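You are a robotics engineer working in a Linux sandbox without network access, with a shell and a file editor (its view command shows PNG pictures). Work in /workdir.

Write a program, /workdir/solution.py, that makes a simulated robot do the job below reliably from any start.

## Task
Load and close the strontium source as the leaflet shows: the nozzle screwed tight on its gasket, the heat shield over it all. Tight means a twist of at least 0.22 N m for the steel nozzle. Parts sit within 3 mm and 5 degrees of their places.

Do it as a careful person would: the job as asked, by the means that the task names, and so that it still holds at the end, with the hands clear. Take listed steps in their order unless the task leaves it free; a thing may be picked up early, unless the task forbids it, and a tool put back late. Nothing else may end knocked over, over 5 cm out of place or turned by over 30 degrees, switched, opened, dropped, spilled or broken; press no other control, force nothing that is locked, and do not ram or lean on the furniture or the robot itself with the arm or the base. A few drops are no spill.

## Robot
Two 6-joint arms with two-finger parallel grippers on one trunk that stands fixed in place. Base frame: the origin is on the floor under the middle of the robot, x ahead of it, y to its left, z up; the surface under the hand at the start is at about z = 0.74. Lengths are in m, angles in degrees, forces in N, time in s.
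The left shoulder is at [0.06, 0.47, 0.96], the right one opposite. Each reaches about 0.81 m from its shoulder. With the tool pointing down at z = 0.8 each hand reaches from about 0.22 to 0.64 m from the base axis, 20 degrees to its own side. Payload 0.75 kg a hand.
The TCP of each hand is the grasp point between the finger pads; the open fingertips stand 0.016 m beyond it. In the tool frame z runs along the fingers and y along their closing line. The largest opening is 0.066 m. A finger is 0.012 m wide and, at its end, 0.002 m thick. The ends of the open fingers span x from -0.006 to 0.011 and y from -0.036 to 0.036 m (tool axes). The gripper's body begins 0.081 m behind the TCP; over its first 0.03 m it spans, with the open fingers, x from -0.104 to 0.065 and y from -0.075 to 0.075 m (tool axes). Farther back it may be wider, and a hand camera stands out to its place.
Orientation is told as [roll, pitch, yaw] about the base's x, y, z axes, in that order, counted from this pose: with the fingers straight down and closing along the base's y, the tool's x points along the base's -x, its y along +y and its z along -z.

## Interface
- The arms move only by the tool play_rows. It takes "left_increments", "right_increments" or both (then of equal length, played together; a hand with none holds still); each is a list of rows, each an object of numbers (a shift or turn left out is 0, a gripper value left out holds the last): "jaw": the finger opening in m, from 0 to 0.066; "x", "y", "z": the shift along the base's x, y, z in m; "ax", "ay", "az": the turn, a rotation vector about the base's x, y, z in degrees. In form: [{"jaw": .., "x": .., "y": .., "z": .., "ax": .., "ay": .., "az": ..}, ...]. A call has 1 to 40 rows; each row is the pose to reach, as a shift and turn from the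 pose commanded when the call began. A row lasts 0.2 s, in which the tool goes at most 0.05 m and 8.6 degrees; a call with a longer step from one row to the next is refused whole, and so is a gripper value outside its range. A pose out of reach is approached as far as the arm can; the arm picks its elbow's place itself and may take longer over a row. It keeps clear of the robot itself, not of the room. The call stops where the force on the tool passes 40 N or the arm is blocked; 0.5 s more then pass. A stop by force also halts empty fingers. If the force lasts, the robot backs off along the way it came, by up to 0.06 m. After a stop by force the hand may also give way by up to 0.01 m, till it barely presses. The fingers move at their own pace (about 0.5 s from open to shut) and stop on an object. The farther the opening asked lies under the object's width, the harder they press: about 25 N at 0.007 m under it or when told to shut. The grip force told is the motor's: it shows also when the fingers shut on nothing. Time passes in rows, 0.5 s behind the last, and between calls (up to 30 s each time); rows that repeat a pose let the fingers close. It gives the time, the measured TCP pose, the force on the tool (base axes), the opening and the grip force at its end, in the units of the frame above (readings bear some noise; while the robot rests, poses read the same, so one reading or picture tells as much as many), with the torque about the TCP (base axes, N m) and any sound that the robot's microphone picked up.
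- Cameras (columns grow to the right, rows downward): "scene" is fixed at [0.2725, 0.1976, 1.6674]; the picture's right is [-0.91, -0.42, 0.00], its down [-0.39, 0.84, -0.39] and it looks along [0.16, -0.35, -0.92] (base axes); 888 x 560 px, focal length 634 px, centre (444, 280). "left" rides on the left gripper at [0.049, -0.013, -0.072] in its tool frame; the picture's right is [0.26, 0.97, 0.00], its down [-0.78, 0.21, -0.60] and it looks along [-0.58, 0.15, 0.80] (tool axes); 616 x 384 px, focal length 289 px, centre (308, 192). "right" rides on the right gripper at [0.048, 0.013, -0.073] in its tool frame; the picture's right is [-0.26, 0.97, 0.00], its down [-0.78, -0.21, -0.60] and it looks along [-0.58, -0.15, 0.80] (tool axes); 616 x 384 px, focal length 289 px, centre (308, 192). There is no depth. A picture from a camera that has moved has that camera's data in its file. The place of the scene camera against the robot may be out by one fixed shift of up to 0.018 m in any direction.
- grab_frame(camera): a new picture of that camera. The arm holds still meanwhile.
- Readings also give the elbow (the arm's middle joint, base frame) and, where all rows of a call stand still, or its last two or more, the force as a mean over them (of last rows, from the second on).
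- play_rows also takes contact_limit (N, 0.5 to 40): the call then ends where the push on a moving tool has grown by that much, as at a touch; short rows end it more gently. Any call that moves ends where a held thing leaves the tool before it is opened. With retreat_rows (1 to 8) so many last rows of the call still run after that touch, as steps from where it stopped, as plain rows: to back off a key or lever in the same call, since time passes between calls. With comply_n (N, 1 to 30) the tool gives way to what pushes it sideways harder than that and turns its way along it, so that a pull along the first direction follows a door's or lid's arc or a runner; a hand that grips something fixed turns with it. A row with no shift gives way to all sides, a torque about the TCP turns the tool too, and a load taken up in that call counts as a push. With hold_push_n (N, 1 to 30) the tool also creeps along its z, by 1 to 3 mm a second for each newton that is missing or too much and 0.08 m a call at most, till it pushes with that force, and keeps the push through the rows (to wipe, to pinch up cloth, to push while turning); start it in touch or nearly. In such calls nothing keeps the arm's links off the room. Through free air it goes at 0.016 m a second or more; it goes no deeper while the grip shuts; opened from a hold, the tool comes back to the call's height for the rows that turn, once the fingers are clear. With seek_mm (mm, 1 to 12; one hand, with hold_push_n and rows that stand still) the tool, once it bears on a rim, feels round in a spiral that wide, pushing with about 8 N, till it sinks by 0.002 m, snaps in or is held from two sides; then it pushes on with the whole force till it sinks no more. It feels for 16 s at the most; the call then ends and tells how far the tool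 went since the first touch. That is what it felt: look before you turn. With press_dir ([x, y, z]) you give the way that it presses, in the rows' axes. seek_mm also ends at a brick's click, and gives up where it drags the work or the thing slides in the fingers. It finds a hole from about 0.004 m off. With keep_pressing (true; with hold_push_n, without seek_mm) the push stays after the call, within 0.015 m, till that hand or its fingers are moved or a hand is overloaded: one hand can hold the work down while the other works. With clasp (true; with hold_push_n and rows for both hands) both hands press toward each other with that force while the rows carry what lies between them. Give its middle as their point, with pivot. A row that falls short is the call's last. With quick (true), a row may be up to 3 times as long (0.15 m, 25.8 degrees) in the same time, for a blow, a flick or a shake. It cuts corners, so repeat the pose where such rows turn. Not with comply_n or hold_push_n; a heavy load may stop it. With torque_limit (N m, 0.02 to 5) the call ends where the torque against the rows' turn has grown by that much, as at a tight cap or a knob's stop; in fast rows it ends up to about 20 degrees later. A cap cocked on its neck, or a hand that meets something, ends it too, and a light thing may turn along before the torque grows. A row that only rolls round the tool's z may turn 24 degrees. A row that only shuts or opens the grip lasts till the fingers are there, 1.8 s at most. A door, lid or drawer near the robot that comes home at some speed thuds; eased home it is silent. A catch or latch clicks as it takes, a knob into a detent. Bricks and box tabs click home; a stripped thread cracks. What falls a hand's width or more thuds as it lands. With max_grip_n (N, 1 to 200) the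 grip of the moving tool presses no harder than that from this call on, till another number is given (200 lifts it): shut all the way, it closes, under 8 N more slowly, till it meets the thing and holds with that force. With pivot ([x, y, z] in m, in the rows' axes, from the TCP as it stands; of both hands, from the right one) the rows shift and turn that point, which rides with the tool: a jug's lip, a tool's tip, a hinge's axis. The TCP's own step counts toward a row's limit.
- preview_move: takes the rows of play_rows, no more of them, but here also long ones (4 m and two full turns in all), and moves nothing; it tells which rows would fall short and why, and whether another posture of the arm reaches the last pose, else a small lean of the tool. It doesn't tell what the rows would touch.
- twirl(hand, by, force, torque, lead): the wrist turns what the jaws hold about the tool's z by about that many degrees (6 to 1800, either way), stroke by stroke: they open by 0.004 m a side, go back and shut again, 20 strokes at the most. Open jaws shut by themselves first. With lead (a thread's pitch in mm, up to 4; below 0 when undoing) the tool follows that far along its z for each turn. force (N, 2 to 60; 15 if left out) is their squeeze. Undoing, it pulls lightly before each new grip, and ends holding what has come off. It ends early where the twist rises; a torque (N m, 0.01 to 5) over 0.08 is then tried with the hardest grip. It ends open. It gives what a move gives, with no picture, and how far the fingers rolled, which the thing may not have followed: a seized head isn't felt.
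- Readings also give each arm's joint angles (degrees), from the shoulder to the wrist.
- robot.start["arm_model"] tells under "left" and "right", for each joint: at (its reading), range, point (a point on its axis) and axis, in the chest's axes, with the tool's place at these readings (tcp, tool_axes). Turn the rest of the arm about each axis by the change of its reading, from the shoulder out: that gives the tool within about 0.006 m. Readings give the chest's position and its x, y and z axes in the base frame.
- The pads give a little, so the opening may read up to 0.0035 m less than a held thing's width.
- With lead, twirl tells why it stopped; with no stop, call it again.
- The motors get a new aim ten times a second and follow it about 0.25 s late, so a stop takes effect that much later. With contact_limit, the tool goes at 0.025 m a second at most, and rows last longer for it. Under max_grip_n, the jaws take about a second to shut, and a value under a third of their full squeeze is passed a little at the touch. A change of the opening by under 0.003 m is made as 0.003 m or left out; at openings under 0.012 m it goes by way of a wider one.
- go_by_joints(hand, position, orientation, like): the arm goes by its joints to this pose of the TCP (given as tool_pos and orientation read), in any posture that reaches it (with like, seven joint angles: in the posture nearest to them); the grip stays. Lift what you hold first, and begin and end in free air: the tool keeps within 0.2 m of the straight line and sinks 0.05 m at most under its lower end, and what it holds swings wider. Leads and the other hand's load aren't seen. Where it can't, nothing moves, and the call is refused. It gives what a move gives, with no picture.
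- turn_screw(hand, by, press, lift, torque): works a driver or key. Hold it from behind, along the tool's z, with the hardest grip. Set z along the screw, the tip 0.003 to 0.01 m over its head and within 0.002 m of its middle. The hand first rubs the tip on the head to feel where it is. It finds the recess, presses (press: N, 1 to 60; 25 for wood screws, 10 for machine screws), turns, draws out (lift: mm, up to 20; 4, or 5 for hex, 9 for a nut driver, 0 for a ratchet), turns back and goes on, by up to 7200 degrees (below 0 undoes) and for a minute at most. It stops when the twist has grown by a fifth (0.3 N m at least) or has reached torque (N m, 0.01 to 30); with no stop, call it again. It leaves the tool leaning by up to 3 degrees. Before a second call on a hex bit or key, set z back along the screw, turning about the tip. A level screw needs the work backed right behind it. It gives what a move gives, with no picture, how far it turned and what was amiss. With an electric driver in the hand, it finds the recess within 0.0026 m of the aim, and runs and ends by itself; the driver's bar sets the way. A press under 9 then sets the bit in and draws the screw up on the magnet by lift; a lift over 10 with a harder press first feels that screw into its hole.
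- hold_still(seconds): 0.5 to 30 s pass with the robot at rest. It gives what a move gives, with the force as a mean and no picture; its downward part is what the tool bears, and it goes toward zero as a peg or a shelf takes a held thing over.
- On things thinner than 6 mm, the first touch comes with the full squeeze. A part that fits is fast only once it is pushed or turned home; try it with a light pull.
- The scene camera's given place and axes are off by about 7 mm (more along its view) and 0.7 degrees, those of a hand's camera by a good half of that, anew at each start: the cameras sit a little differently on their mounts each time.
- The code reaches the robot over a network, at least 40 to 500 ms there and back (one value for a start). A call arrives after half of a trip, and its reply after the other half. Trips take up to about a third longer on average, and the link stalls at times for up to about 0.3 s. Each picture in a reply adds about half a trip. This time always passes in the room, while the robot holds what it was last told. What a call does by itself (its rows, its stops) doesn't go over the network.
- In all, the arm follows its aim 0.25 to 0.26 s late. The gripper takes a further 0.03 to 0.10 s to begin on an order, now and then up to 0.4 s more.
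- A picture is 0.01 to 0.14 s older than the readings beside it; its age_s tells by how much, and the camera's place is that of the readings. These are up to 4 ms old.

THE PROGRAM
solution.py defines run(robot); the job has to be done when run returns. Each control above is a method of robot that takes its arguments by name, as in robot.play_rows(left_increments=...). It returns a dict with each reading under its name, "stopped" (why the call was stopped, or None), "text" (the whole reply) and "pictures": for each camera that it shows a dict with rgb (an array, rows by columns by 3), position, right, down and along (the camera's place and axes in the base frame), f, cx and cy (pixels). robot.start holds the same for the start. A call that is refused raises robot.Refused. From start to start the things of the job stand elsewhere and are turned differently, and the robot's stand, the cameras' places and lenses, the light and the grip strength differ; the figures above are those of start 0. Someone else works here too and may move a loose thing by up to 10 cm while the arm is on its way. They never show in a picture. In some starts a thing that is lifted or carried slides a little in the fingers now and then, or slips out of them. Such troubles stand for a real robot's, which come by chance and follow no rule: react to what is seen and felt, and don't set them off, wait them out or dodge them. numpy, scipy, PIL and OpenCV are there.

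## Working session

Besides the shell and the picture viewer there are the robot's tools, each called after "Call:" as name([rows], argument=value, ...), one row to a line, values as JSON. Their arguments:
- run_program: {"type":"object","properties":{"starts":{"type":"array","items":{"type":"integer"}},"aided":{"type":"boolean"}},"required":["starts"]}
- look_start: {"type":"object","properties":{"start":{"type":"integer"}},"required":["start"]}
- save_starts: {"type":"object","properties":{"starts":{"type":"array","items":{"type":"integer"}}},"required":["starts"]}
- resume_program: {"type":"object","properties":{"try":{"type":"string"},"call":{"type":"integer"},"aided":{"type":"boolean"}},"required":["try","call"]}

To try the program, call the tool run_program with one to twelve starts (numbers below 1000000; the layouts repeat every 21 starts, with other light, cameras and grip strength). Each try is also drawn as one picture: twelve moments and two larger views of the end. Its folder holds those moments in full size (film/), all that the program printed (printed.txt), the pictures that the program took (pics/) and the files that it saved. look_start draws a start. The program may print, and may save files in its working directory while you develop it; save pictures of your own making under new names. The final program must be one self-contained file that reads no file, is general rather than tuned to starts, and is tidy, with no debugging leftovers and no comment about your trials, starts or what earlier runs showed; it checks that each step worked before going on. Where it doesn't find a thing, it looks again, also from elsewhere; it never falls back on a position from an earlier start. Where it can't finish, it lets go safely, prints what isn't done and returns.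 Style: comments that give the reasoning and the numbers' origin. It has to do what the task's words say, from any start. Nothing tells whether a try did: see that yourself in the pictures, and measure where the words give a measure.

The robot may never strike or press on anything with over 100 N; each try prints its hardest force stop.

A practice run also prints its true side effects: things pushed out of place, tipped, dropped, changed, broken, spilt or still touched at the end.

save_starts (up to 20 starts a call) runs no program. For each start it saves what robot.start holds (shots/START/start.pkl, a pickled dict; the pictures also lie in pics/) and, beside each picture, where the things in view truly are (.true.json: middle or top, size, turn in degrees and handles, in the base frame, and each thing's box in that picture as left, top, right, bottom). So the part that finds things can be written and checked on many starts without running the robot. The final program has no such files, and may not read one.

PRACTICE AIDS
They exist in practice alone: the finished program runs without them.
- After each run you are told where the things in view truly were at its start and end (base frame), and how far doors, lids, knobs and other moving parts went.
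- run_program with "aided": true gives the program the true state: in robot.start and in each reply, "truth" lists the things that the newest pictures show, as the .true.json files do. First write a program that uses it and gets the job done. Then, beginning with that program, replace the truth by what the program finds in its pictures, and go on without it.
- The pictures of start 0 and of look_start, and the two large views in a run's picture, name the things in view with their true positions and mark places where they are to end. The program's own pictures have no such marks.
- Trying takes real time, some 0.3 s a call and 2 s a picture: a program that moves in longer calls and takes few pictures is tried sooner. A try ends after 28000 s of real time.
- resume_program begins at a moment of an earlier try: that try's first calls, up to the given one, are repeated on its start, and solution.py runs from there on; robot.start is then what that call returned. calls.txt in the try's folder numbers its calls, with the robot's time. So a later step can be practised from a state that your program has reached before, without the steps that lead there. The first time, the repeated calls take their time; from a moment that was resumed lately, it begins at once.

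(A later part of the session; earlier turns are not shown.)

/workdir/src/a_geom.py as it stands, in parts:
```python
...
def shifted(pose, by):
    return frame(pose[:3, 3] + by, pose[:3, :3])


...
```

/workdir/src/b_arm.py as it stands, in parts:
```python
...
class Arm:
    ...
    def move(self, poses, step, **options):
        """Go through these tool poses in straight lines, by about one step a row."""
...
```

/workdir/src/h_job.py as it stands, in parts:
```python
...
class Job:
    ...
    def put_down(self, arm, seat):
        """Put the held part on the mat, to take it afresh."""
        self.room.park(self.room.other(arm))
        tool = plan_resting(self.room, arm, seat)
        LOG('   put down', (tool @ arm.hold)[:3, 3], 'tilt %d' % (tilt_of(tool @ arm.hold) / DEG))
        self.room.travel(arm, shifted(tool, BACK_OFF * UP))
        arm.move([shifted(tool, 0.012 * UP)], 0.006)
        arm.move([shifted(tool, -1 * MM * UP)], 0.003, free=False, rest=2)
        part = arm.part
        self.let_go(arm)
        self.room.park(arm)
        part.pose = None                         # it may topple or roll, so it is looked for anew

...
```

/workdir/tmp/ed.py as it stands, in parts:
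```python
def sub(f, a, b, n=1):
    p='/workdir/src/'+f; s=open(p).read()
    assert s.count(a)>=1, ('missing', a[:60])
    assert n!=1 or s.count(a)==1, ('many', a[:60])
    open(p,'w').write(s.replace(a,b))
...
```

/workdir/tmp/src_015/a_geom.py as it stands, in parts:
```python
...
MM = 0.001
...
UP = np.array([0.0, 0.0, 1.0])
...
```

```bash
cd /workdir && cat src/f_room.py src/g_plan.py
```

```text
# ---------------------------------------------------------------- planning

# Balls (x, y, z, radius in mm, margins included) that cover a finger, y counted from its inner face,
# and the rest of the hand: rail, both camera housings and the wrist.
FINGER_BALLS = np.array([(x, y, z, 1.2) for z, xs, ys in ((14.5, (0.3, 4.6, 9), (1,)), (8, (-2, 4, 10.5), (1.3, 4.2)))
                         for x in xs for y in ys]
                        + [(x, 5.5, 0, 4.5) for x in (-3, 3.5, 10)] + [(x, 9, -13, 8) for x in (-5, 2.5, 10)]
                        + [(-5, 14, -30, 13), (9, 14, -30, 13), (-9, 21, -52, 21), (13, 21, -52, 21)]) * MM
HAND_BALLS = np.array([(x, y, -97, 26) for x in (-14, 14) for y in (-56, -19, 19, 56)]
                      + [(52, y, -78, 22) for y in (-12, 12)] + [(-85, y, -106, 27) for y in (-8, 8)]
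                      + [(-50, 0, -112, 26), (0, 0, -140, 42), (0, 0, -195, 42)]) * MM
# A posture drawn in toward the shoulder, whatever the waist and the rolls: the hand is 0.3 m over the table.
TUCKED = np.array([np.nan, -25, 112, np.nan, 85, np.nan]) * DEG
PARKED = {name: frame([0.25, 0.5 * side, 1.08], tool_axes(0.15 * side, 0)) for name, side in SIDE.items()}
# From these poses, higher than anything on the table, the hands' cameras overlook the mat.
LOOKOUTS = {name: [frame([0.3, y * side, 1.03], tool_axes(-0.2 * side, 0)) for y in (0.25, 0.05)] for name, side in SIDE.items()}
# After a setback a view is taken from aside or more steeply, by these degrees, lest the same glare or cover spoil it.
OTHER_VIEWS = [(0, 0), (35, -12), (-35, 12), (-50, -12), (50, 12)]


def parked(arm):
    return near(arm.pose, PARKED[arm.name], 0.05, 20 * DEG)


def moved_balls(pose, balls):
    return np.c_[carry(pose, balls[:, :3]), balls[:, 3]]


def arm_balls(arm, joints, width, loaded=False):
    """Balls in the base frame that cover an arm and, if loaded, what it holds."""
    tool = arm.pose_at(joints)
    fingers = FINGER_BALLS + [0, width / 2, 0, 0]
    load = [moved_balls(arm.hold, arm.part.balls())] if loaded and arm.part else []
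    hand = np.vstack([fingers, fingers * [1, -1, 1, 1], HAND_BALLS] + load)
    elbow, wrist = elbow_of(arm.name, joints + arm.zero), carry(tool, -HAND * UP)
    forearm = np.c_[np.linspace(elbow, wrist, 6)[:-1], np.full(5, 0.045)]
    return np.vstack([moved_balls(tool, hand), forearm])


def behind_balls(balls, points, eye):
    sight, offset = unit(eye - points), balls[:, :3] - points[:, None]
    along = np.maximum((offset * sight[:, None]).sum(-1), 0)
    return ((offset ** 2).sum(-1) - along ** 2 < balls[:, 3] ** 2).any(1)


def behind_fingers(tool, width, points, eye):
    """A line of sight passes through a convex piece if it enters all its faces' planes before it leaves any."""
    hidden = np.zeros(len(points), bool)
    for planes, side in itertools.product(FINGER_PLANES, (-1, 1)):
        start, end = ((carry(invert(tool), places) * [1, side, 1] - [0, width / 2, 0]) @ planes[:, :3].T + planes[:, 3]
                      for places in (points, eye))
        crossing = start / (start - end + 1e-12)
        hidden |= np.where(start > end, crossing, 0).max(1).clip(0) < np.where(start > end, 1, crossing).min(1).clip(None, 1)
    return hidden


def behind_part(part, pose, points, eye):
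    return part.hides(carry(invert(pose), points), carry(invert(pose), eye))


def behind_posts(posts, points, eye):
    return np.any([behind(points, eye, radius, TABLE - 0.01, top, (x, y)) for x, y, radius, top in posts], axis=0)


class Room:
    """What the arms must keep off, and ways round it."""

    def __init__(self, arms, parts):
        self.arms, self.parts = arms, parts
        self.source = self.leaflet = None
        self.retries = 0                         # the setbacks with the present part; each changes views and grasps
        self.stands = {}                         # the posts of the slug's block and of the gasket's peg, by part

    def other(self, arm):
        return next(one for one in self.arms if one is not arm)

    def source_posts(self):
        """Upright cylinders (x, y, radius, top): base plate, flange, body and neck."""
        x, y, top = self.source[:3, 3]
        return [[x, y, PLATE_RADIUS, TABLE + PLATE_HEIGHT], [x, y, FLANGE_RADIUS, top - BODY_HEIGHT + 2 * MM],
                [x, y, BODY_RADIUS, top], [x, y, NECK_RADIUS, top + NECK_HEIGHT]]

    def posts(self, but=None):
        posts = self.source_posts() + [post for stand in self.stands.values() for post in stand]
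        resting = [part for part in self.parts if part.pose is not None and part is not but]
        return np.array(posts + [post for part in resting for post in part.posts()])

    def on_mat(self, places, margin):
        """Which places lie that far within this job's part of the mat, between the table's edges and the tape."""
        x, y, _ = np.moveaxis(places - self.source[:3, 3], -1, 0)
        return np.min([x + 0.21, 0.21 - x, y + 0.3, 0.3 - y], axis=0) > margin

    def over_leaflet(self, points):
        x, y, z = np.moveaxis(carry(invert(self.leaflet), points), -1, 0)
        slope = (np.abs(x) * LEAFLET[2] + z * LEAFLET[0] - LEAFLET[0] * LEAFLET[2]) / np.hypot(LEAFLET[0], LEAFLET[2])
        return np.max([slope, np.abs(y) - LEAFLET[1], z - LEAFLET[2]], axis=0)

    def behind_leaflet(self, points, eye):
        return (self.over_leaflet(points + unit(eye - points) * np.arange(0, 0.4, 0.02)[:, None, None]) < 0.005).any(0)

    def screened(self, view, but):
        """The view, knowing what all things but one (a part, or None for the source) hide in it."""
        view = copy.copy(view)
        poses = {part: part.pose for part in self.parts} | {arm.part: arm.pose @ arm.hold for arm in self.arms if arm.part}
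        view.screens = [partial(behind_part, part, pose) for part, pose in poses.items() if part is not but and pose is not None]
        for arm in (arm for arm in self.arms if arm is not view.arm):
            view.screens += [partial(behind_balls, arm_balls(arm, arm.joints, arm.width)[2 * len(FINGER_BALLS):]),
                             partial(behind_fingers, arm.pose, arm.width)]
        if but is not None:
            view.screens.append(partial(behind_posts, self.source_posts()[1:] + self.stands.get(but, [])))
        return view

    def checker(self, arm=None, but=None, coming=()):
        """A function that tells by how much balls clear the things but one. For an arm's balls it minds the
        other arm too, where it is and at the tool poses that it is coming to."""
        posts, other = self.posts(but), self.other(arm)
        others = np.vstack([arm_balls(other, joints, other.width, loaded=True)
                            for joints in [other.joints] + [other.joints_for(tool) for tool in coming]])
        x, y, _ = self.source[:3, 3]
        # Things that fill a corner of space, each as (corner, way out along x, y and z), with 0 where it has no end.
        corners = np.array([[(0.18, 0, 0.845), (1, 0, 1)],                           # the robot's own deck
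                            [(0, y + 0.325, 0.85), (0, -1, 1)],                      # the higher table on the left
                            [(0, y - 0.355, TABLE + 0.02), (0, 1, 1)],               # the next job's leads and plugs
                            [(x + 0.035, y - 0.355, TABLE + 0.11), (-1, 1, 1)]])     # and its chassis

        def clearance(balls):
            place, radius = balls[:, :3], balls[:, 3]
            beside, over = norm(place[:, None, :2] - posts[:, :2]) - posts[:, 2], place[:, 2:] - posts[:, 3]
            free = [np.where((beside > 0) & (over > 0), np.hypot(beside, over), np.maximum(beside, over)).min(1),
                    norm(((place[:, None] - corners[:, 0]) * corners[:, 1]).clip(0)).min(1),
                    place[:, 2] - TABLE + 5 * MM * (radius < 5 * MM),    # the fingertips may touch the mat
                    self.over_leaflet(place) - 0.008]
            if arm:
                free.append((norm(place[:, None] - others[:, :3]) - others[:, 3]).min(1) - 0.012)
            return (np.min(free, axis=0) - radius).min()

        return clearance

    def route(self, arm, goal):
        """Joint readings, a row each, from here to a posture; None if there is no free way.

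        The way is the shortest through a few postures: both ends drawn back, raised or tucked in.
        """
        clearance = self.checker(arm)
        postures = [arm.joints, goal]
        for joints, far_end in zip(postures[:2], postures[::-1]):
            tool = arm.pose_at(joints)
            postures += [arm.joints_for(shifted(backed(tool, back), rise * UP))
                         for back, rise in itertools.product((0, 0.05, 0.12), (0, 0.07, 0.15)) if back or rise]
            postures += [joints + share * np.nan_to_num(TUCKED - joints) for share in (0.3, 0.6, 1)]
            postures.append(np.r_[joints[0], np.where(np.isnan(TUCKED), far_end, TUCKED)[1:]])
        postures[2:] = [joints for joints in postures[2:] if ease(joints) > 0]

        def free(joints):
            return clearance(arm_balls(arm, joints, max(arm.width, arm.jaw), loaded=True))

        def rows(start, end):
            span = max(np.abs(end - start).max() / (6 * DEG), norm(arm.pose_at(start)[:3, 3] - arm.pose_at(end)[:3, 3]) / 0.03)
            return int(span) + 1

        def lack(joints):
            # Fast moves stray by a centimetre or so; near its ends a way need be no freer than they are.
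            wanted = [at_end + 0.15 * norm(arm.pose_at(joints)[:3, 3] - place) - 2 * MM for place, at_end in ends]
            return max(min([0.02] + wanted) - free(joints), 0)

        ends = [(arm.pose_at(joints)[:3, 3], free(joints)) for joints in postures[:2]]
        lengths, lacks = np.array([[rows(a, b) + 2.0 for a in postures] for b in postures]), {}
        while True:
            # Only the legs of the way that is shortest so far are checked; a tight one then counts as longer.
            before, corners = dijkstra(lengths, indices=1, return_predecessors=True)[1], [0]
            while corners[-1] != 1:
                corners.append(before[corners[-1]])
            legs = list(zip(corners, corners[1:]))
            if all(leg in lacks for leg in legs):
                break
            for a, b in set(legs) - set(lacks):
                lacks[a, b] = lacks[b, a] = max(map(lack, np.linspace(postures[a], postures[b], 2 * rows(postures[a], postures[b]) + 1)))
                lengths[a, b] = lengths[b, a] = lengths[a, b] + 4000 * lacks[a, b]
        LOG('      route', arm.name, corners, 'lack %.1f' % (max(lacks[leg] for leg in legs) / MM))
        if max(lacks[leg] for leg in legs) > 0.012:
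            return None
        # Each leg's first row repeats the corner, so that the trailing arm does not cut it.
        return [joints for a, b in legs for joints in np.linspace(postures[a], postures[b], rows(postures[a], postures[b]) + 1)][1:]

    def travel(self, arm, pose, jaw=None):
        path = self.route(arm, arm.joints_for(pose))
        if path is None:
            raise Trouble("there is no free way for the %s arm" % arm.name)
        # A short last row brings the arm gently to rest.
        arm.follow(path[:-1] + [0.2 * ([arm.joints] + path)[-2] + 0.8 * path[-1], path[-1]], jaw, rest=2)

    def park(self, *arms):
        """Out of the scene camera's and the other arm's way."""
        for arm in arms:
            if not parked(arm):
                self.travel(arm, PARKED[arm.name])
            if arm.adrift:
                arm.pin_aim()

    def visit(self, arm, target, azimuth, lean, distance, tilt=0.0, jaw=OPEN, coming=()):
        """Go to a free pose, as like the wished one as may be, whose camera sees the target over the fingertips.
        Tells whether there is one."""
        clearance, options, blocked = self.checker(arm, coming=coming), [], []
        sight = arm.mount[:3, :3] @ unit(np.array([0, -0.4, 1.0]))
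        aside, steeper = np.array(OTHER_VIEWS[self.retries % len(OTHER_VIEWS)]) * DEG
        for swing, more, farther in itertools.product(np.arange(-75, 76, 15) * DEG, np.arange(-40, 61, 10) * DEG, np.arange(0, 0.16, 0.025)):
            axes = tool_axes(azimuth + swing, lean + more) @ about_x(tilt)
            pose = frame(target - axes @ (arm.mount[:3, 3] + sight * (distance + farther)), axes)
            joints = arm.joints_for(pose)
            # With the forearm rolled over, its play tips the other way and spoils the calibration.
            rolled = max(abs(joints[3]) - 70 * DEG, 0) / 2
            options.append(((swing - aside) ** 2 + (more + steeper) ** 2 + (8 * farther) ** 2 + rolled ** 2, pose, joints))
        for cost, pose, joints in sorted(options, key=lambda option: option[0]):
            if ease(joints) < 0 or any(np.abs(joints - tried).max() < 20 * DEG for tried in blocked) or len(blocked) > 3:
                continue
            ray = np.linspace(target, carry(pose, arm.mount[:3, 3]), 12)[3:]
            if clearance(arm_balls(arm, joints, OPEN)) > 0.012 and self.checker(arm)(np.c_[ray, np.zeros(9)]) > 0:
                if self.route(arm, joints):
                    LOG('      visit', arm.name, 'cost %.2f dist %.3f lean %d' % (cost, norm(ray[-1] - target), 180 - tilt_of(pose) / DEG), (joints / DEG).round())
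                    self.travel(arm, pose, jaw)
                    return True
                blocked.append(joints)
        return False

# The fingers open by this much more than a part's width to take it, and to let it go.
TAKING_ROOM, LEAVING_ROOM = 14 * MM, 7 * MM
# The hand comes and goes along its fingers by this much, and lifts a part by as much.
BACK_OFF = 45 * MM
# A screwing stroke, which lies evenly about the line from the shoulder.
STROKE = 90 * DEG


class Seat:
    """Where a part goes. Heights are those of its lower end: where the close fit begins (gate),
    and where it clears all that stands round the seat (clear)."""

    def __init__(self, pose, gate, clear):
        self.pose, self.place, self.gate, self.clear = pose, pose[:3, 3], gate, clear

    def at(self, height):
        return np.r_[self.place[:2], height]


def backed(tool, by=BACK_OFF):
    return shifted(tool, -by * tool[:3, 2])


def alike(hold, other):
    """Whether a plan that was made for one hold also serves for the other."""
    return near(invert(hold), invert(other), 7 * MM, 8 * DEG)


def outward(arm, place):
    return bearing(place - SHOULDER[arm.name])


def awkwardness(arm, tools):
    """What it costs to bring the tool to these poses: about 1 for a posture that is just comfortable."""
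    costs = []
    for tool in tools:
        joints = arm.joints_for(tool)
        if ease(joints) < 1 * DEG:
            return np.inf
        costs.append((max(0, 25 * DEG - ease(joints)) / (10 * DEG)) ** 2 + (joints[3] / (70 * DEG)) ** 2 + (joints[5] / (90 * DEG)) ** 2)
    return max(costs)


def tightness(arm, clearance, tools, widths):
    """What it costs that the hand comes near to things."""
    least = min(clearance(arm_balls(arm, arm.joints_for(tool), width)) for tool in tools for width in widths)
    return np.inf if least < 0 else (max(0, 6 * MM - least) / (2.5 * MM)) ** 2


def cheapest(options, extra):
    """The least (cost, option), where each (cost, option) gets an extra cost that is slow to work out."""
    best = (np.inf, None)
    for cost, option in sorted(options, key=lambda pair: pair[0]):
        if cost >= best[0]:
            break
        best = min(best, (cost + extra(option), option), key=lambda pair: pair[0])
    return best


def spun_tools(pose, hold):
    """The tool's poses all round a part's axis."""
    return [pose @ frame(axes=about_z(spin)) @ invert(hold) for spin in np.arange(0, 360, 7.5) * DEG]


def plan_taking(room, arm, part, hold):
    """The (cost, tool pose) for taking a part from where it rests."""
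    clearance, width = room.checker(), part.grip_width + TAKING_ROOM
    tools = spun_tools(part.pose, hold)
    # After a setback, another third of the directions is favoured.
    options = [(awkwardness(arm, [tool, backed(tool), shifted(tool, BACK_OFF * UP)])
                + (room.retries > 0 and (index // 4 + room.retries) % 3 > 0), tool) for index, tool in enumerate(tools)]
    return cheapest(options, lambda tool: tightness(arm, clearance, [tool, backed(tool, 0.02), backed(tool)], [width]))


def plan_seating(room, arm, part, hold, seat):
    """The (cost, tool pose) for letting a part go at its seat, or a little over it where the fingers have no room."""
    clearance, options = room.checker(but=part), []
    for tool in spun_tools(seat.pose, hold):
        cost = awkwardness(arm, [tool, shifted(tool, (seat.clear + 0.025 - seat.place[2]) * UP), backed(tool)])
        options += [(cost + (drop / (5 * MM)) ** 2, shifted(tool, drop * UP)) for drop in np.array([0, 2, 4, 6, 9, 12, 16]) * MM
                    if drop <= max(seat.gate - seat.place[2] - 4 * MM, 4 * MM)]
    widths = [part.grip_width, part.grip_width + LEAVING_ROOM]
    return cheapest(options, lambda tool: tightness(arm, clearance, [tool, backed(tool, 0.02)], widths))


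def plan_hold(room, part, seat=None):
    """The (cost, (arm, hold)) that serves best where the part rests and, if one is given, at its seat."""
    def cost_of(option):
        arm, hold = option
        cost = plan_taking(room, arm, part, hold)[0]
        return cost + plan_seating(room, arm, part, hold, seat)[0] if seat and np.isfinite(cost) else cost

    # At a lean of 15 degrees the hand's own camera sees both the part's lower end and its seat.
    # A part that is only to be put elsewhere is best taken from straight above.
    wished = 15 * DEG if seat else tilt_of(part.pose)
    return cheapest([(((lean - wished) / (25 * DEG)) ** 2, (arm, part.hold(lean)))
                     for arm in room.arms for lean in np.arange(-90, 136, 7.5) * DEG], cost_of)


def plan_grasp(room, part, seat):
    """The (arm, tool pose, hold) for taking a part. If no hold serves at its seat, it must be put down on the way."""
    cost, option = plan_hold(room, part, seat)
    option = option or plan_hold(room, part)[1]
    if option is None:
        raise Trouble("no hand can take the %s where it is" % part.name)
    arm, hold = option
    LOG('   plan', part.name, arm.name, round(np.arctan2(-hold[0, 2], -hold[2, 2]) / DEG), 'cost %.1f' % cost)
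    return arm, plan_taking(room, arm, part, hold)[1], hold


def plan_resting(room, arm, seat):
    """The tool's pose for putting its part on a free spot of the mat, from where the seat is easily reached."""
    part, options = arm.part, []
    posts, space = room.posts(), part.length / 2 + 0.045
    for reach, azimuth in itertools.product((0.34, 0.42, 0.5), -SIDE[arm.name] * np.arange(0, 81, 10) * DEG):
        place = np.r_[(SHOULDER[arm.name] + reach * level(azimuth))[:2], TABLE]
        if room.on_mat(place, space) and min(room.over_leaflet(place), *(norm(posts[:, :2] - place[:2]) - posts[:, 2])) > space:
            # If it cannot be stood up, it lies with its lower end away from the arm: leaning outward, the hand can right it.
            for pose in (frame(place), shifted(part.lying(azimuth + np.pi), place)):
                options.append(plan_seating(room, arm, part, arm.hold, Seat(pose, pose[2, 3], pose[2, 3] + 0.02)))

    def onward(tool):
        rested = copy.copy(part)
        rested.pose = tool @ arm.hold
        return min(plan_hold(room, rested, seat)[0], 100)

    tool = cheapest(sorted(options, key=lambda option: option[0])[:8], onward)[1]
    if tool is None:
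        raise Trouble("there is no place to put the %s down" % part.name)
    return tool


def plan_turning(room, pinch):
    """The arm and the tool's pose that begin a screwing stroke: as upright as the arm reaches with ease."""
    for lean, arm in itertools.product(np.arange(0, 41, 1) * DEG, sorted(room.arms, key=lambda arm: norm(pinch - SHOULDER[arm.name]))):
        tool = frame(pinch, tool_axes(outward(arm, pinch) + STROKE / 2, lean)) @ frame(-PINCH)
        # At an elbow straighter than this, friction alone reads as 25 N and more at the tool.
        if arm.joints_for(tool)[2] > 42 * DEG and ease(arm.joints_for(backed(tool))) > 0:
            return arm, tool
    raise Trouble("no hand can turn the nozzle")


def swivelled(arm, axis, facing):
    """The joints that keep the pinch on an upright axis while the hand faces another way.

    Shoulder and elbow, which stick and jump, stay as they are. So the wrist keeps to its circle round the
    waist, where that meets the line through the axis along the facing, and the hand leans to reach the axis.
    """
    shoulder, wrist = SHOULDER[arm.name], carry(arm.pose, -HAND * UP)
    along, aside = (about_z(-facing) @ (axis - shoulder))[:2]
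    short = along - np.sqrt(norm((wrist - shoulder)[:2]) ** 2 - aside ** 2)
    axes = tool_axes(facing, np.arcsin((short + PINCH[0]) / (HAND + PINCH[2])))
    return arm.joints_for(frame(np.r_[axis[:2], wrist[2]] - short * level(facing) + HAND * axes[:, 2], axes))
```

```bash
cd /workdir && cat src/e_parts.py src/d_calib.py
```

```text
# ------------------------------------------------------------------- parts

# The point between the finger pads that is laid on a part's axis: their middle, 4 mm behind the tips.
PINCH = np.array([4.4, 0, 11]) * MM
# The value of max_grip_n that lifts the limit. Nozzle, shield and gasket get it; the slim parts need only 15 N.
FULL_GRIP = 200


class Part:
    """A turned part. Its frame lies in the middle of the end that goes down, with z along its axis.

    sections: (from, to, radius, colour) in mm, measured in calibrated close-ups.
    rings: further circles on its ends, as (height, radius).
    hold: (height, width) of the place where the fingers take it.
    rest: how it is laid out for the job, as (height over the mat, whether it lies).
    """

    least_score = 0.4                            # of a close fit: a part gets 0.47 or more, other things less

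    def __init__(self, name, sections, rings, hold, rest=(0, False)):
        self.name = name
        self.sections = [(low * MM, high * MM, radius * MM, colour) for low, high, radius, colour in sections]
        self.rings = np.array(rings).reshape(-1, 2) * MM
        self.grip_height, self.grip_width = np.array(hold) * MM
        self.length = self.sections[-1][1]
        self.radius = max(section[2] for section in self.sections)
        self.key = max(self.sections, key=lambda section: section[2])     # the stoutest section
        # The colour that must not be round it: most parts have the mat there, gasket and slug their black stands.
        self.apart = self.key[3] if self.key[3] in ("copper", "olive") else "bare"
        self.grip_force = FULL_GRIP if self.radius > 12 * MM else 15
        self.rests = {rest}                      # all the ways in which it may be resting
        self.pose = None                         # where it was last seen at rest
        self.score = 0                           # how well the scene camera made it out there
        self.not_at = []                         # places where a close look did not find it
        self.handled = False

    def handle(self):
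        """Once the fingers have been at it, it may also stand or lie on the mat."""
        self.handled, self.not_at = True, []
        self.rests |= {(0, False), (0, self.length > self.radius)}

    def middle(self, pose):
        """The middle of the stoutest section."""
        return carry(pose, (self.key[0] + self.key[1]) / 2 * UP)

    def attitudes(self, lying):
        """The poses in which it stands or lies at the origin."""
        return [self.lying(azimuth) for azimuth in np.arange(0, 360, 15) * DEG] if lying else [np.eye(4)]

    def lying(self, azimuth):
        """Its pose when it lies at the origin with its upper end toward the azimuth."""
        return frame(self.radius * UP, about_z(azimuth) @ about_y(np.pi / 2)) @ frame(-self.middle(np.eye(4)))

    def hold(self, lean):
        """Its pose in the tool frame when the fingers take it at this lean from its axis."""
        return invert(frame(self.grip_height * UP, tool_axes(0, lean)) @ frame(-PINCH))

    def hides(self, points, eye):
        return np.any([behind(points, eye, radius - 0.1 * MM, low + 0.05 * MM, high - 0.05 * MM)
                       for low, high, radius, _ in self.sections], axis=0)

    def shape(self, eye):
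        rows = [circle(height * UP, radius, 20) for height, radius in self.rings]
        for low, high, radius, colour in self.sections:
            change = WARM if colour in ("red", "copper") else ANY
            count = int(np.clip(radius / (0.35 * MM), 10, 50))
            rows += [circle(low * UP, radius, count), circle(high * UP, radius, count, change),
                     flanks(eye, radius, low, high, int(np.clip((high - low) / (2 * MM), 1, 20)), change)]
        rows = np.vstack(rows)
        return rows[~self.hides(rows[:, :3], eye)]

    def paint(self, eye, pixel):
        """Groups of points (points, colour, weight) that should show a colour, or with a weight below 0 should not."""
        groups, (_, _, _, main) = [], self.key
        for low, high, radius, colour in self.sections:
            side = np.vstack([circle((low + (high - low) * share) * UP, radius, 12) for share in (0.2, 0.5, 0.8)])
            points = [side[(unit(eye - side[:, :3]) * side[:, 6:9]).sum(1) > 0.3, :3]]
            for height in (low, high):
                inner = max([ring for at, ring in self.rings if at == height], default=0.4 * radius)
                points.append(circle(height * UP, (inner + radius) / 2, 12)[:, :3])
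            points = np.vstack(points)
            points = points[~self.hides(points, eye)]
            if len(points) > 3:
                groups.append((points, colour, 1.0 if colour == main else 0.3))
        rows = self.shape(eye)[::2]
        sight = unit(rows[:, :3] - eye)
        points = rows[:, :3] + unit(np.cross(sight, np.cross(rows[:, 6:9], sight))) * max(3 * pixel, 0.25 * self.radius)
        points = points[~self.hides(2 * points - eye, eye)]
        total = sum(weight for _, _, weight in groups)
        groups = [(points, colour, weight / total) for points, colour, weight in groups] + [(points, self.apart, -1.5)]
        # Only the brass tip tells the nozzle's two ends apart: it must show at one, and not at the other.
        for low, high, radius, colour in self.sections:
            if colour == "brass":
                for weight, heights in ((1, np.linspace(low, high, 3)), (-1, self.key[1] - np.linspace(low, high, 3) + 1 * MM)):
                    points = np.vstack([circle(height * UP, 0.6 * radius, 6)[:, :3] for height in heights])
                    shown = ~behind(points, eye, self.key[2], *self.key[:2])
                    groups.append((points[shown], colour, 0.7 * weight * shown.mean()))
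        return groups

    def balls(self):
        """Balls (place, radius) that fill the part."""
        return np.array([[0, 0, height, radius] for low, high, radius, _ in self.sections
                         for height in np.linspace(min(low + radius, (low + high) / 2), max(high - radius, (low + high) / 2), 3)])

    def posts(self):
        """Upright cylinders (x, y, radius, top) that cover the part where it stands or lies."""
        if self.pose[2, 2] > 0.9:
            return [[*self.pose[:2, 3], radius, self.pose[2, 3] + high] for _, high, radius, _ in self.sections]
        return [[*carry(self.pose, ball[:3])[:2], ball[3], carry(self.pose, ball[:3])[2] + ball[3]] for ball in self.balls()]


class Ring(Part):
    """A flat ring. Its edges are rounded, so only its outer and inner silhouettes are sharp."""

    least_score = 0.55                           # it gets over 0.65, but other round things up to 0.5

    def shape(self, eye):
        rows = []
        for radius, side in ((self.radius, 1), (self.rings[0, 1], -1)):
            wall = circle((0, 0, 0), radius, 40)
            wall[:, 6:9] *= side
            facing = ((eye - wall[:, :3]) * wall[:, 6:9]).sum(1) > 0
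            wall[:, 2] = np.where(facing == (eye[2] > 0), 0, self.length)
            rows.append(wall)
        return np.vstack(rows)


class Plate:
    """A flat rectangle of one colour, given by its middle and half of each side."""

    def __init__(self, middle, half_width, half_length, colour, margin):
        self.middle, self.halves = np.array(middle), np.array([half_width, half_length])
        self.colour, self.margin = colour, margin

    def shape(self, eye):
        along = np.linspace(-0.9, 0.9, 14)[:, None]
        return np.vstack([edge(self.middle + side * out + along * run, unit(run), unit(side * out), ANY)
                          for out, run in (self.halves, self.halves[::-1]) for side in (-1, 1)])

    def paint(self, eye, pixel):
        rows = self.shape(eye)
        return [(rows[:, :3] + side * self.margin * rows[:, 6:9], self.colour, weight)
                for side, weight in ((-0.6, 1.0), (1.0, -1.0))]


# The leaflet is a card tent: half its depth, half its length and its height. Its frame lies on the table
# under the ridge, with x pointing away from the robot; the lower half of its front is looked for.
LEAFLET = np.array([0.0965, 0.21, 0.265])
LEAFLET_FRONT = Plate(LEAFLET * [-0.75, 0, 0.25], LEAFLET * [0.25, 0, 0.25], LEAFLET * [0, 1, 0], "bare", 0.012)
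# The loading block's top. The slug stands 4 mm over the table in a hole 57 mm from the block's middle.
BLOCK_TOP = Plate(22 * MM * UP, (0, 21 * MM, 0), (76 * MM, 0, 0), "black", 0.012)
SLUG_HOLE = np.array([57, 0, 4]) * MM
# The gasket lies 18 mm over the table on the shoulder of its peg.
PEG, PEG_SHOULDER = Part("peg", [(0, 4.5, 24, "black"), (4.5, 18, 11.3, "black")], [], (0, 0)), 18 * MM


def likeness(view, thing, pose, shifts, grain=None):
    """For each shift of the pose, how well the picture's colours, and its edges if given, fit the thing (to 1)."""
    scores = np.zeros(len(shifts))
    for points, colour, weight in thing.paint(carry(invert(pose), view.eye), norm(pose[:3, 3] - view.eye) / view.focal):
        if len(points):
            scores += weight * view.pick(view.project(carry(pose, points) + shifts[:, None]), view.colours[colour]).mean(1)
    return scores if grain is None else (scores + edge_scores(view, thing.shape, pose, shifts, grain)) / 2


def spots(view, colours, size, centre, reach, allowed):
    """The places, on the level of the centre, where a patch of this radius and the first colour stands out
    most from the second colour."""
    line = np.arange(-reach, reach, size / 3)
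    places = np.stack(np.meshgrid(line, line, [0.0]), -1)[:, :, 0] + centre
    inner, outer = (view.pick(view.project(places), view.colours[colour]).astype(np.float32) for colour in colours)
    contrast = (cv2.GaussianBlur((inner + outer) / 2, (0, 0), 1.8) - cv2.GaussianBlur(outer, (0, 0), 5)).ravel()
    places = places.reshape(-1, 3)
    kept = np.flatnonzero((contrast > 0.03) & (norm(places - centre) < reach))
    kept = [index for batch in np.array_split(kept, len(kept) // 5000 + 1) for index in batch[allowed(places[batch])]]
    return places[kept][peaks(places[kept], contrast[kept], 1.5 * size, 16)] if kept else []


def best_match(view, thing, poses, reach, grain):
    """The best (score, pose) of a thing within a level shift of one of these poses."""
    found = []
    for pose in poses:
        shifts = grid(reach, reach / 4)
        scores = likeness(view, thing, pose, shifts)
        found.append((scores.max(), shifted(pose, shifts[scores.argmax()])))
    finer = []
    for _, pose in sorted(found, key=lambda match: -match[0])[:4]:
        shifts = grid(reach / 2, reach / 12)
        scores = likeness(view, thing, pose, shifts, grain)
        finer.append((scores.max(), shifted(pose, shifts[scores.argmax()])))
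    return max(finer, key=lambda match: match[0])


def find_part(view, part, centre, reach, lying, allowed):
    """Matches (score, pose) of a part that stands or lies on the level of the centre."""
    low, high, radius, colour = part.key
    attitudes = part.attitudes(lying)
    height = radius if lying else max(high - radius, (low + high) / 2)
    grain = view.grain(np.clip(0.08 * radius / norm(centre - view.eye) * view.focal, 1, 2.5))
    return [best_match(view, part, [shifted(pose, place - height * UP) for pose in attitudes], 0.5 * radius + 3 * MM, grain)
            for place in spots(view, (colour, part.apart), radius, centre + height * UP, reach, allowed)]


def best_fit(views, part, poses, shifts, spread, colours=True):
    """The best (score, fit) of a part in close views, starting from these poses and shifts.

    spread: a function that gives the covariance of a pose. colours: whether the part has the mat behind it.
    The score is the mean of the likeness and the fit's share.
    """
    grains = [view.grain(2.0) for view in views]

    def likings(pose, shifts):
        """The scores by the edges alone, and by edges and colours."""
        edges = np.mean([edge_scores(view, part.shape, pose, shifts, grain) for view, grain in zip(views, grains)], axis=0)
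        if not colours:
            return [edges]
        # Some lights make a stand look like its part, so the colours can only speak for a pose, not against it.
        return [edges, (edges + np.mean([np.maximum(likeness(view, part, pose, shifts), 0) for view in views], axis=0)) / 2]

    starts = []
    for scores in np.swapaxes([likings(pose, shifts) for pose in poses], 0, 1):
        found = [(row[index], shifted(pose, shifts[index])) for pose, row in zip(poses, scores) for index in peaks(shifts, row, 4 * MM, 4)]
        starts += [pose for _, pose in sorted(found, key=lambda match: -match[0])[:8]]
    fits = [fit_shape(views, part.shape, pose, spread(pose)) for pose in starts]
    # A pose that is mostly hidden must not win with the few edges that it has left.
    enough = 1 + 0.8 * np.median([sum(len(outline(view, part.shape, pose)[0]) for view in views) for pose in poses])
    return max((((fit.share + likings(fit.pose, np.zeros((1, 3)))[-1][0]) / 2 * min(fit.count / enough, 1), fit) for fit in fits),
               key=lambda match: match[0])


def fit_resting(views, part, place, reach):
    """The (score, fit) of a part whose middle lies within a level shift of a place, in any way that it may rest."""
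    poses = [shifted(pose, [*(place - part.middle(pose))[:2], TABLE + height])
             for height, lying in part.rests for pose in part.attitudes(lying)]

    def spread(pose):
        swing = 8 * DEG if tilt_of(pose) > 45 * DEG else 0.1 * DEG
        return spread_about(pose, frame(part.middle(pose)), [5 * MM, 5 * MM, 1.2 * MM, 0.3 * DEG, 0.3 * DEG, swing])

    pixel = norm(place - views[-1].eye) / views[-1].focal
    return best_fit(views, part, poses, grid(reach, (3 if len(poses) < 5 else 5) * pixel), spread)


def fit_held(views, part, hold, slide, swing):
    """The (score, fit) of a part in the hand whose camera took the last view.

    Midway between the fingers, it may slide along their faces and swing about their closing line.
    """
    tool = views[-1].tool
    pinch, hold = tool @ frame(PINCH), shifted(hold, carry(hold, part.grip_height * UP) * [0, -1, 0])
    poses = [pinch @ frame(axes=about_y(angle)) @ frame(-PINCH) @ hold for angle in np.arange(-swing, swing + DEG, 3 * DEG)]
    shifts = grid(slide, 1.2 * MM)[:, [0, 2, 1]] @ tool[:3, :3].T
    sigmas = [4 * MM, 0.8 * MM, 4 * MM, 2 * DEG, 6 * DEG, 2 * DEG]
    return best_fit(views, part, poses, shifts, lambda pose: spread_about(pose, pinch, sigmas), colours=False)


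def fit_seated(views, part, seat, low, high):
    """The (score, fit) of a part that sticks in its seat, between these heights over its proper place."""
    gate, sigmas = frame(seat.at(seat.gate)), [0.5 * MM, 0.5 * MM, 2 * MM, 2 * DEG, 2 * DEG, 0.1 * DEG]
    return best_fit(views, part, [seat.pose], np.outer(np.arange(low, high + MM / 2, MM), UP),
                    lambda pose: spread_about(pose, gate, sigmas), colours=False)


def find_leaflet(view, source):
    """It stands behind the source and faces the robot, give or take 30 degrees."""
    shifts, found = grid(0.24, 0.008), []
    for angle in np.arange(-30, 31, 3) * DEG:
        pose = frame([source[0, 3] + 0.28, source[1, 3], TABLE], about_z(angle))
        scores = likeness(view, LEAFLET_FRONT, pose, shifts)
        found.append((scores.max(), shifted(pose, shifts[scores.argmax()])))
    pose = max(found, key=lambda match: match[0])[1]
    return best_match(view, LEAFLET_FRONT, [pose @ frame(axes=about_z(k * DEG)) for k in (-2, -1, 0, 1, 2)], 0.012, view.grain(1.5))


def find_block(view, slug, centre, reach, allowed):
    """The loading block's (score, pose), turned so that the slug is at the end that its x axis points to."""
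    grain, turns = view.grain(1.2), [about_z(angle) for angle in np.arange(0, 180, 6) * DEG]
    matches = [best_match(view, BLOCK_TOP, [frame(place - BLOCK_TOP.middle, axes) for axes in turns], 0.035, grain)
               for place in spots(view, ("black", "bare"), 0.035, centre + BLOCK_TOP.middle, reach, allowed)]
    if not matches:
        return 0, None
    score, pose = max(matches, key=lambda match: match[0])
    score, pose = best_match(view, BLOCK_TOP, [pose @ frame(axes=about_z(k * DEG)) for k in (-3, -1, 1, 3)], 0.012, grain)
    ends = [pose, pose @ frame(axes=about_z(np.pi))]
    return score, max(ends, key=lambda end: best_match(view, slug, [end @ frame(SLUG_HOLE)], 0.008, grain)[0])


def make_parts():
    heater = [(0, 32, 3.75, "steel"), (32, 47, 6, "red")]
    return [Part("first heater", heater, [], (40, 12)),
            Part("second heater", heater, [], (40, 12)),
            Part("crucible", [(0, 47.3, 9, "white")], [(47.3, 6.1)], (41, 18)),
            Part("slug", [(0, 53.2, 5.9, "olive")], [(54.2, 4.9)], (48, 12), (SLUG_HOLE[2], False)),
            Ring("gasket", [(0, 1.7, 13.25, "copper")], [(1.7, 9.55), (0, 9.55)], (1.5, 26.5), (PEG_SHOULDER, False)),
            Part("nozzle", [(0, 37, 17.5, "steel"), (39.2, 44, 4.4, "brass")], [(0, 13.6), (10.3, 17.5), (39.2, 15.6)],
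                 (26, 35), (0, True)),
            Part("shield", [(0, 92.5, 38.2, "steel"), (92.5, 115, 14, "steel")], [(115, 8.8)], (103, 28))]


# ------------------------------------------------------------- calibration

# How far the joints may be from their readings (one sigma): the wrist's rolls are off the most.
ZERO_SPREAD = np.array([1.5, 1.0, 1.0, 3.0, 2.0, 4.0]) * DEG
MOUNT_SPREAD = np.array([4 * MM] * 3 + [0.25 * DEG] * 3)
# The source's height is known; the scene camera tells its place and turn only roughly.
SOURCE_SPREAD = np.array([0.03, 0.03, 0.5 * MM, 10 * DEG])


class Calibration:
    """Finds the joints' offsets, the cameras' mounts and the source's pose from views of source and fingers."""

    def __init__(self, arms, source):
        self.arms, self.sights = arms, []
        self.source = source
        self.values = np.r_[source[:2, 3], BODY_TOP, bearing(source[:3, 0]), np.zeros(24)]
        self.expected = self.values.copy()

    def add(self, view, fit, fingers=False):
        spin = np.kron(np.eye(2), view.pose[:3, :3].T)
        # The readings' rounding and the joints' creep add about 0.2 mm and 0.08 degrees to each view.
        spread = np.linalg.inv(spin @ fit.information @ spin.T + np.eye(6)) + np.diag([0.2 * MM] * 3 + [0.08 * DEG] * 3) ** 2
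        self.sights.append((view.arm, None if fingers else view.joints, invert(view.pose) @ fit.pose,
                            np.linalg.cholesky(np.linalg.inv(spread)).T))

    def unpack(self, values):
        parts = {arm: values[4 + 12 * k:16 + 12 * k] for k, arm in enumerate(self.arms)}
        return frame(values[:3], about_z(values[3])), parts

    def misses(self, values):
        source, parts = self.unpack(values)
        from_tool = {arm: invert(nudged(arm.given_mount, part[6:])) for arm, part in parts.items()}
        rows = []
        for arm, joints, seen, white in self.sights:
            in_tool = np.eye(4) if joints is None else invert(forward(arm.name, joints + parts[arm][:6])) @ source
            rows.append(white @ gap(seen, from_tool[arm] @ in_tool))
        return np.concatenate(rows)

    def solve(self):
        """Gauss-Newton steps, in which views that disagree with the rest count less and less."""
        prior = np.diag(np.r_[SOURCE_SPREAD, ZERO_SPREAD, MOUNT_SPREAD, ZERO_SPREAD, MOUNT_SPREAD] ** -2.0)
        for tolerance in (1e3, 30, 6, 3, 3):
            miss = self.misses(self.values)
            slope = np.array([self.misses(self.values + step) - miss for step in np.eye(28) * 1e-6]).T / 1e-6
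            weight = 1 / (1 + (miss / tolerance) ** 2)
            self.values = self.values - np.linalg.solve(slope.T * weight @ slope + prior,
                                                        slope.T * weight @ miss + prior @ (self.values - self.expected))
        self.source, parts = self.unpack(self.values)
        for arm, part in parts.items():
            arm.zero, arm.mount = part[:6], nudged(arm.given_mount, part[6:])
```

```bash
cd /workdir/tmp && cat ed.py && python3 - <<'E'
from ed import *
sub('h_job','''        arm.move([shifted(tool, -1 * MM * UP)], 0.003, free=False, rest=2)
        part = arm.part
''','''        with suppress(Trouble):                  # a stop here only means that the part has met the mat early
            arm.move([shifted(tool, -1 * MM * UP)], 0.003, free=False, rest=2)
        part = arm.part
''')
E
grep -n "def sub" -A6 ed.py; grep -h "inspect score" ../runs/015_*/log.txt | awk '{print $4}' | sort | uniq -c
```

```text
def sub(f, a, b, n=1):
    p='/workdir/src/'+f; s=open(p).read()
    assert s.count(a)>=1, ('missing', a[:60])
    assert n!=1 or s.count(a)==1, ('many', a[:60])
    open(p,'w').write(s.replace(a,b))
def between(f, a, z, b):
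    p='/workdir/src/'+f; s=open(p).read()
    i=s.index(a); j=s.index(z,i)
    open(p,'w').write(s[:i]+b+s[j:])
1:def sub(f, a, b, n=1):
2-    p='/workdir/src/'+f; s=open(p).read()
3-    assert s.count(a)>=1, ('missing', a[:60])
4-    assert n!=1 or s.count(a)==1, ('many', a[:60])
5-    open(p,'w').write(s.replace(a,b))
6-def between(f, a, z, b):
7-    p='/workdir/src/'+f; s=open(p).read()
      1 0.07
      5 0.08
      5 0.09
      4 0.10
     10 0.11
      5 0.12
      6 0.13
      2 0.14
      9 0.15
      4 0.16
      1 0.17
      2 0.18
      1 0.32
      1 0.34
      1 0.36
      1 0.49
      3 0.53
      3 0.54
      4 0.55
      3 0.56
      7 0.57
      5 0.58
      9 0.59
      6 0.60
      3 0.61
      4 0.62
      3 0.63
      3 0.64
      5 0.65
      2 0.66
      2 0.67
      1 0.68
      2 0.70
      1 0.73Traceback (most recent call last):
  File "<stdin>", line 2, in <module>
  File "/workdir/tmp/ed.py", line 2, in sub
    p='/workdir/src/'+f; s=open(p).read()
                           ~~~~^^^
FileNotFoundError: [Errno 2] No such file or directory: '/workdir/src/h_job'
```

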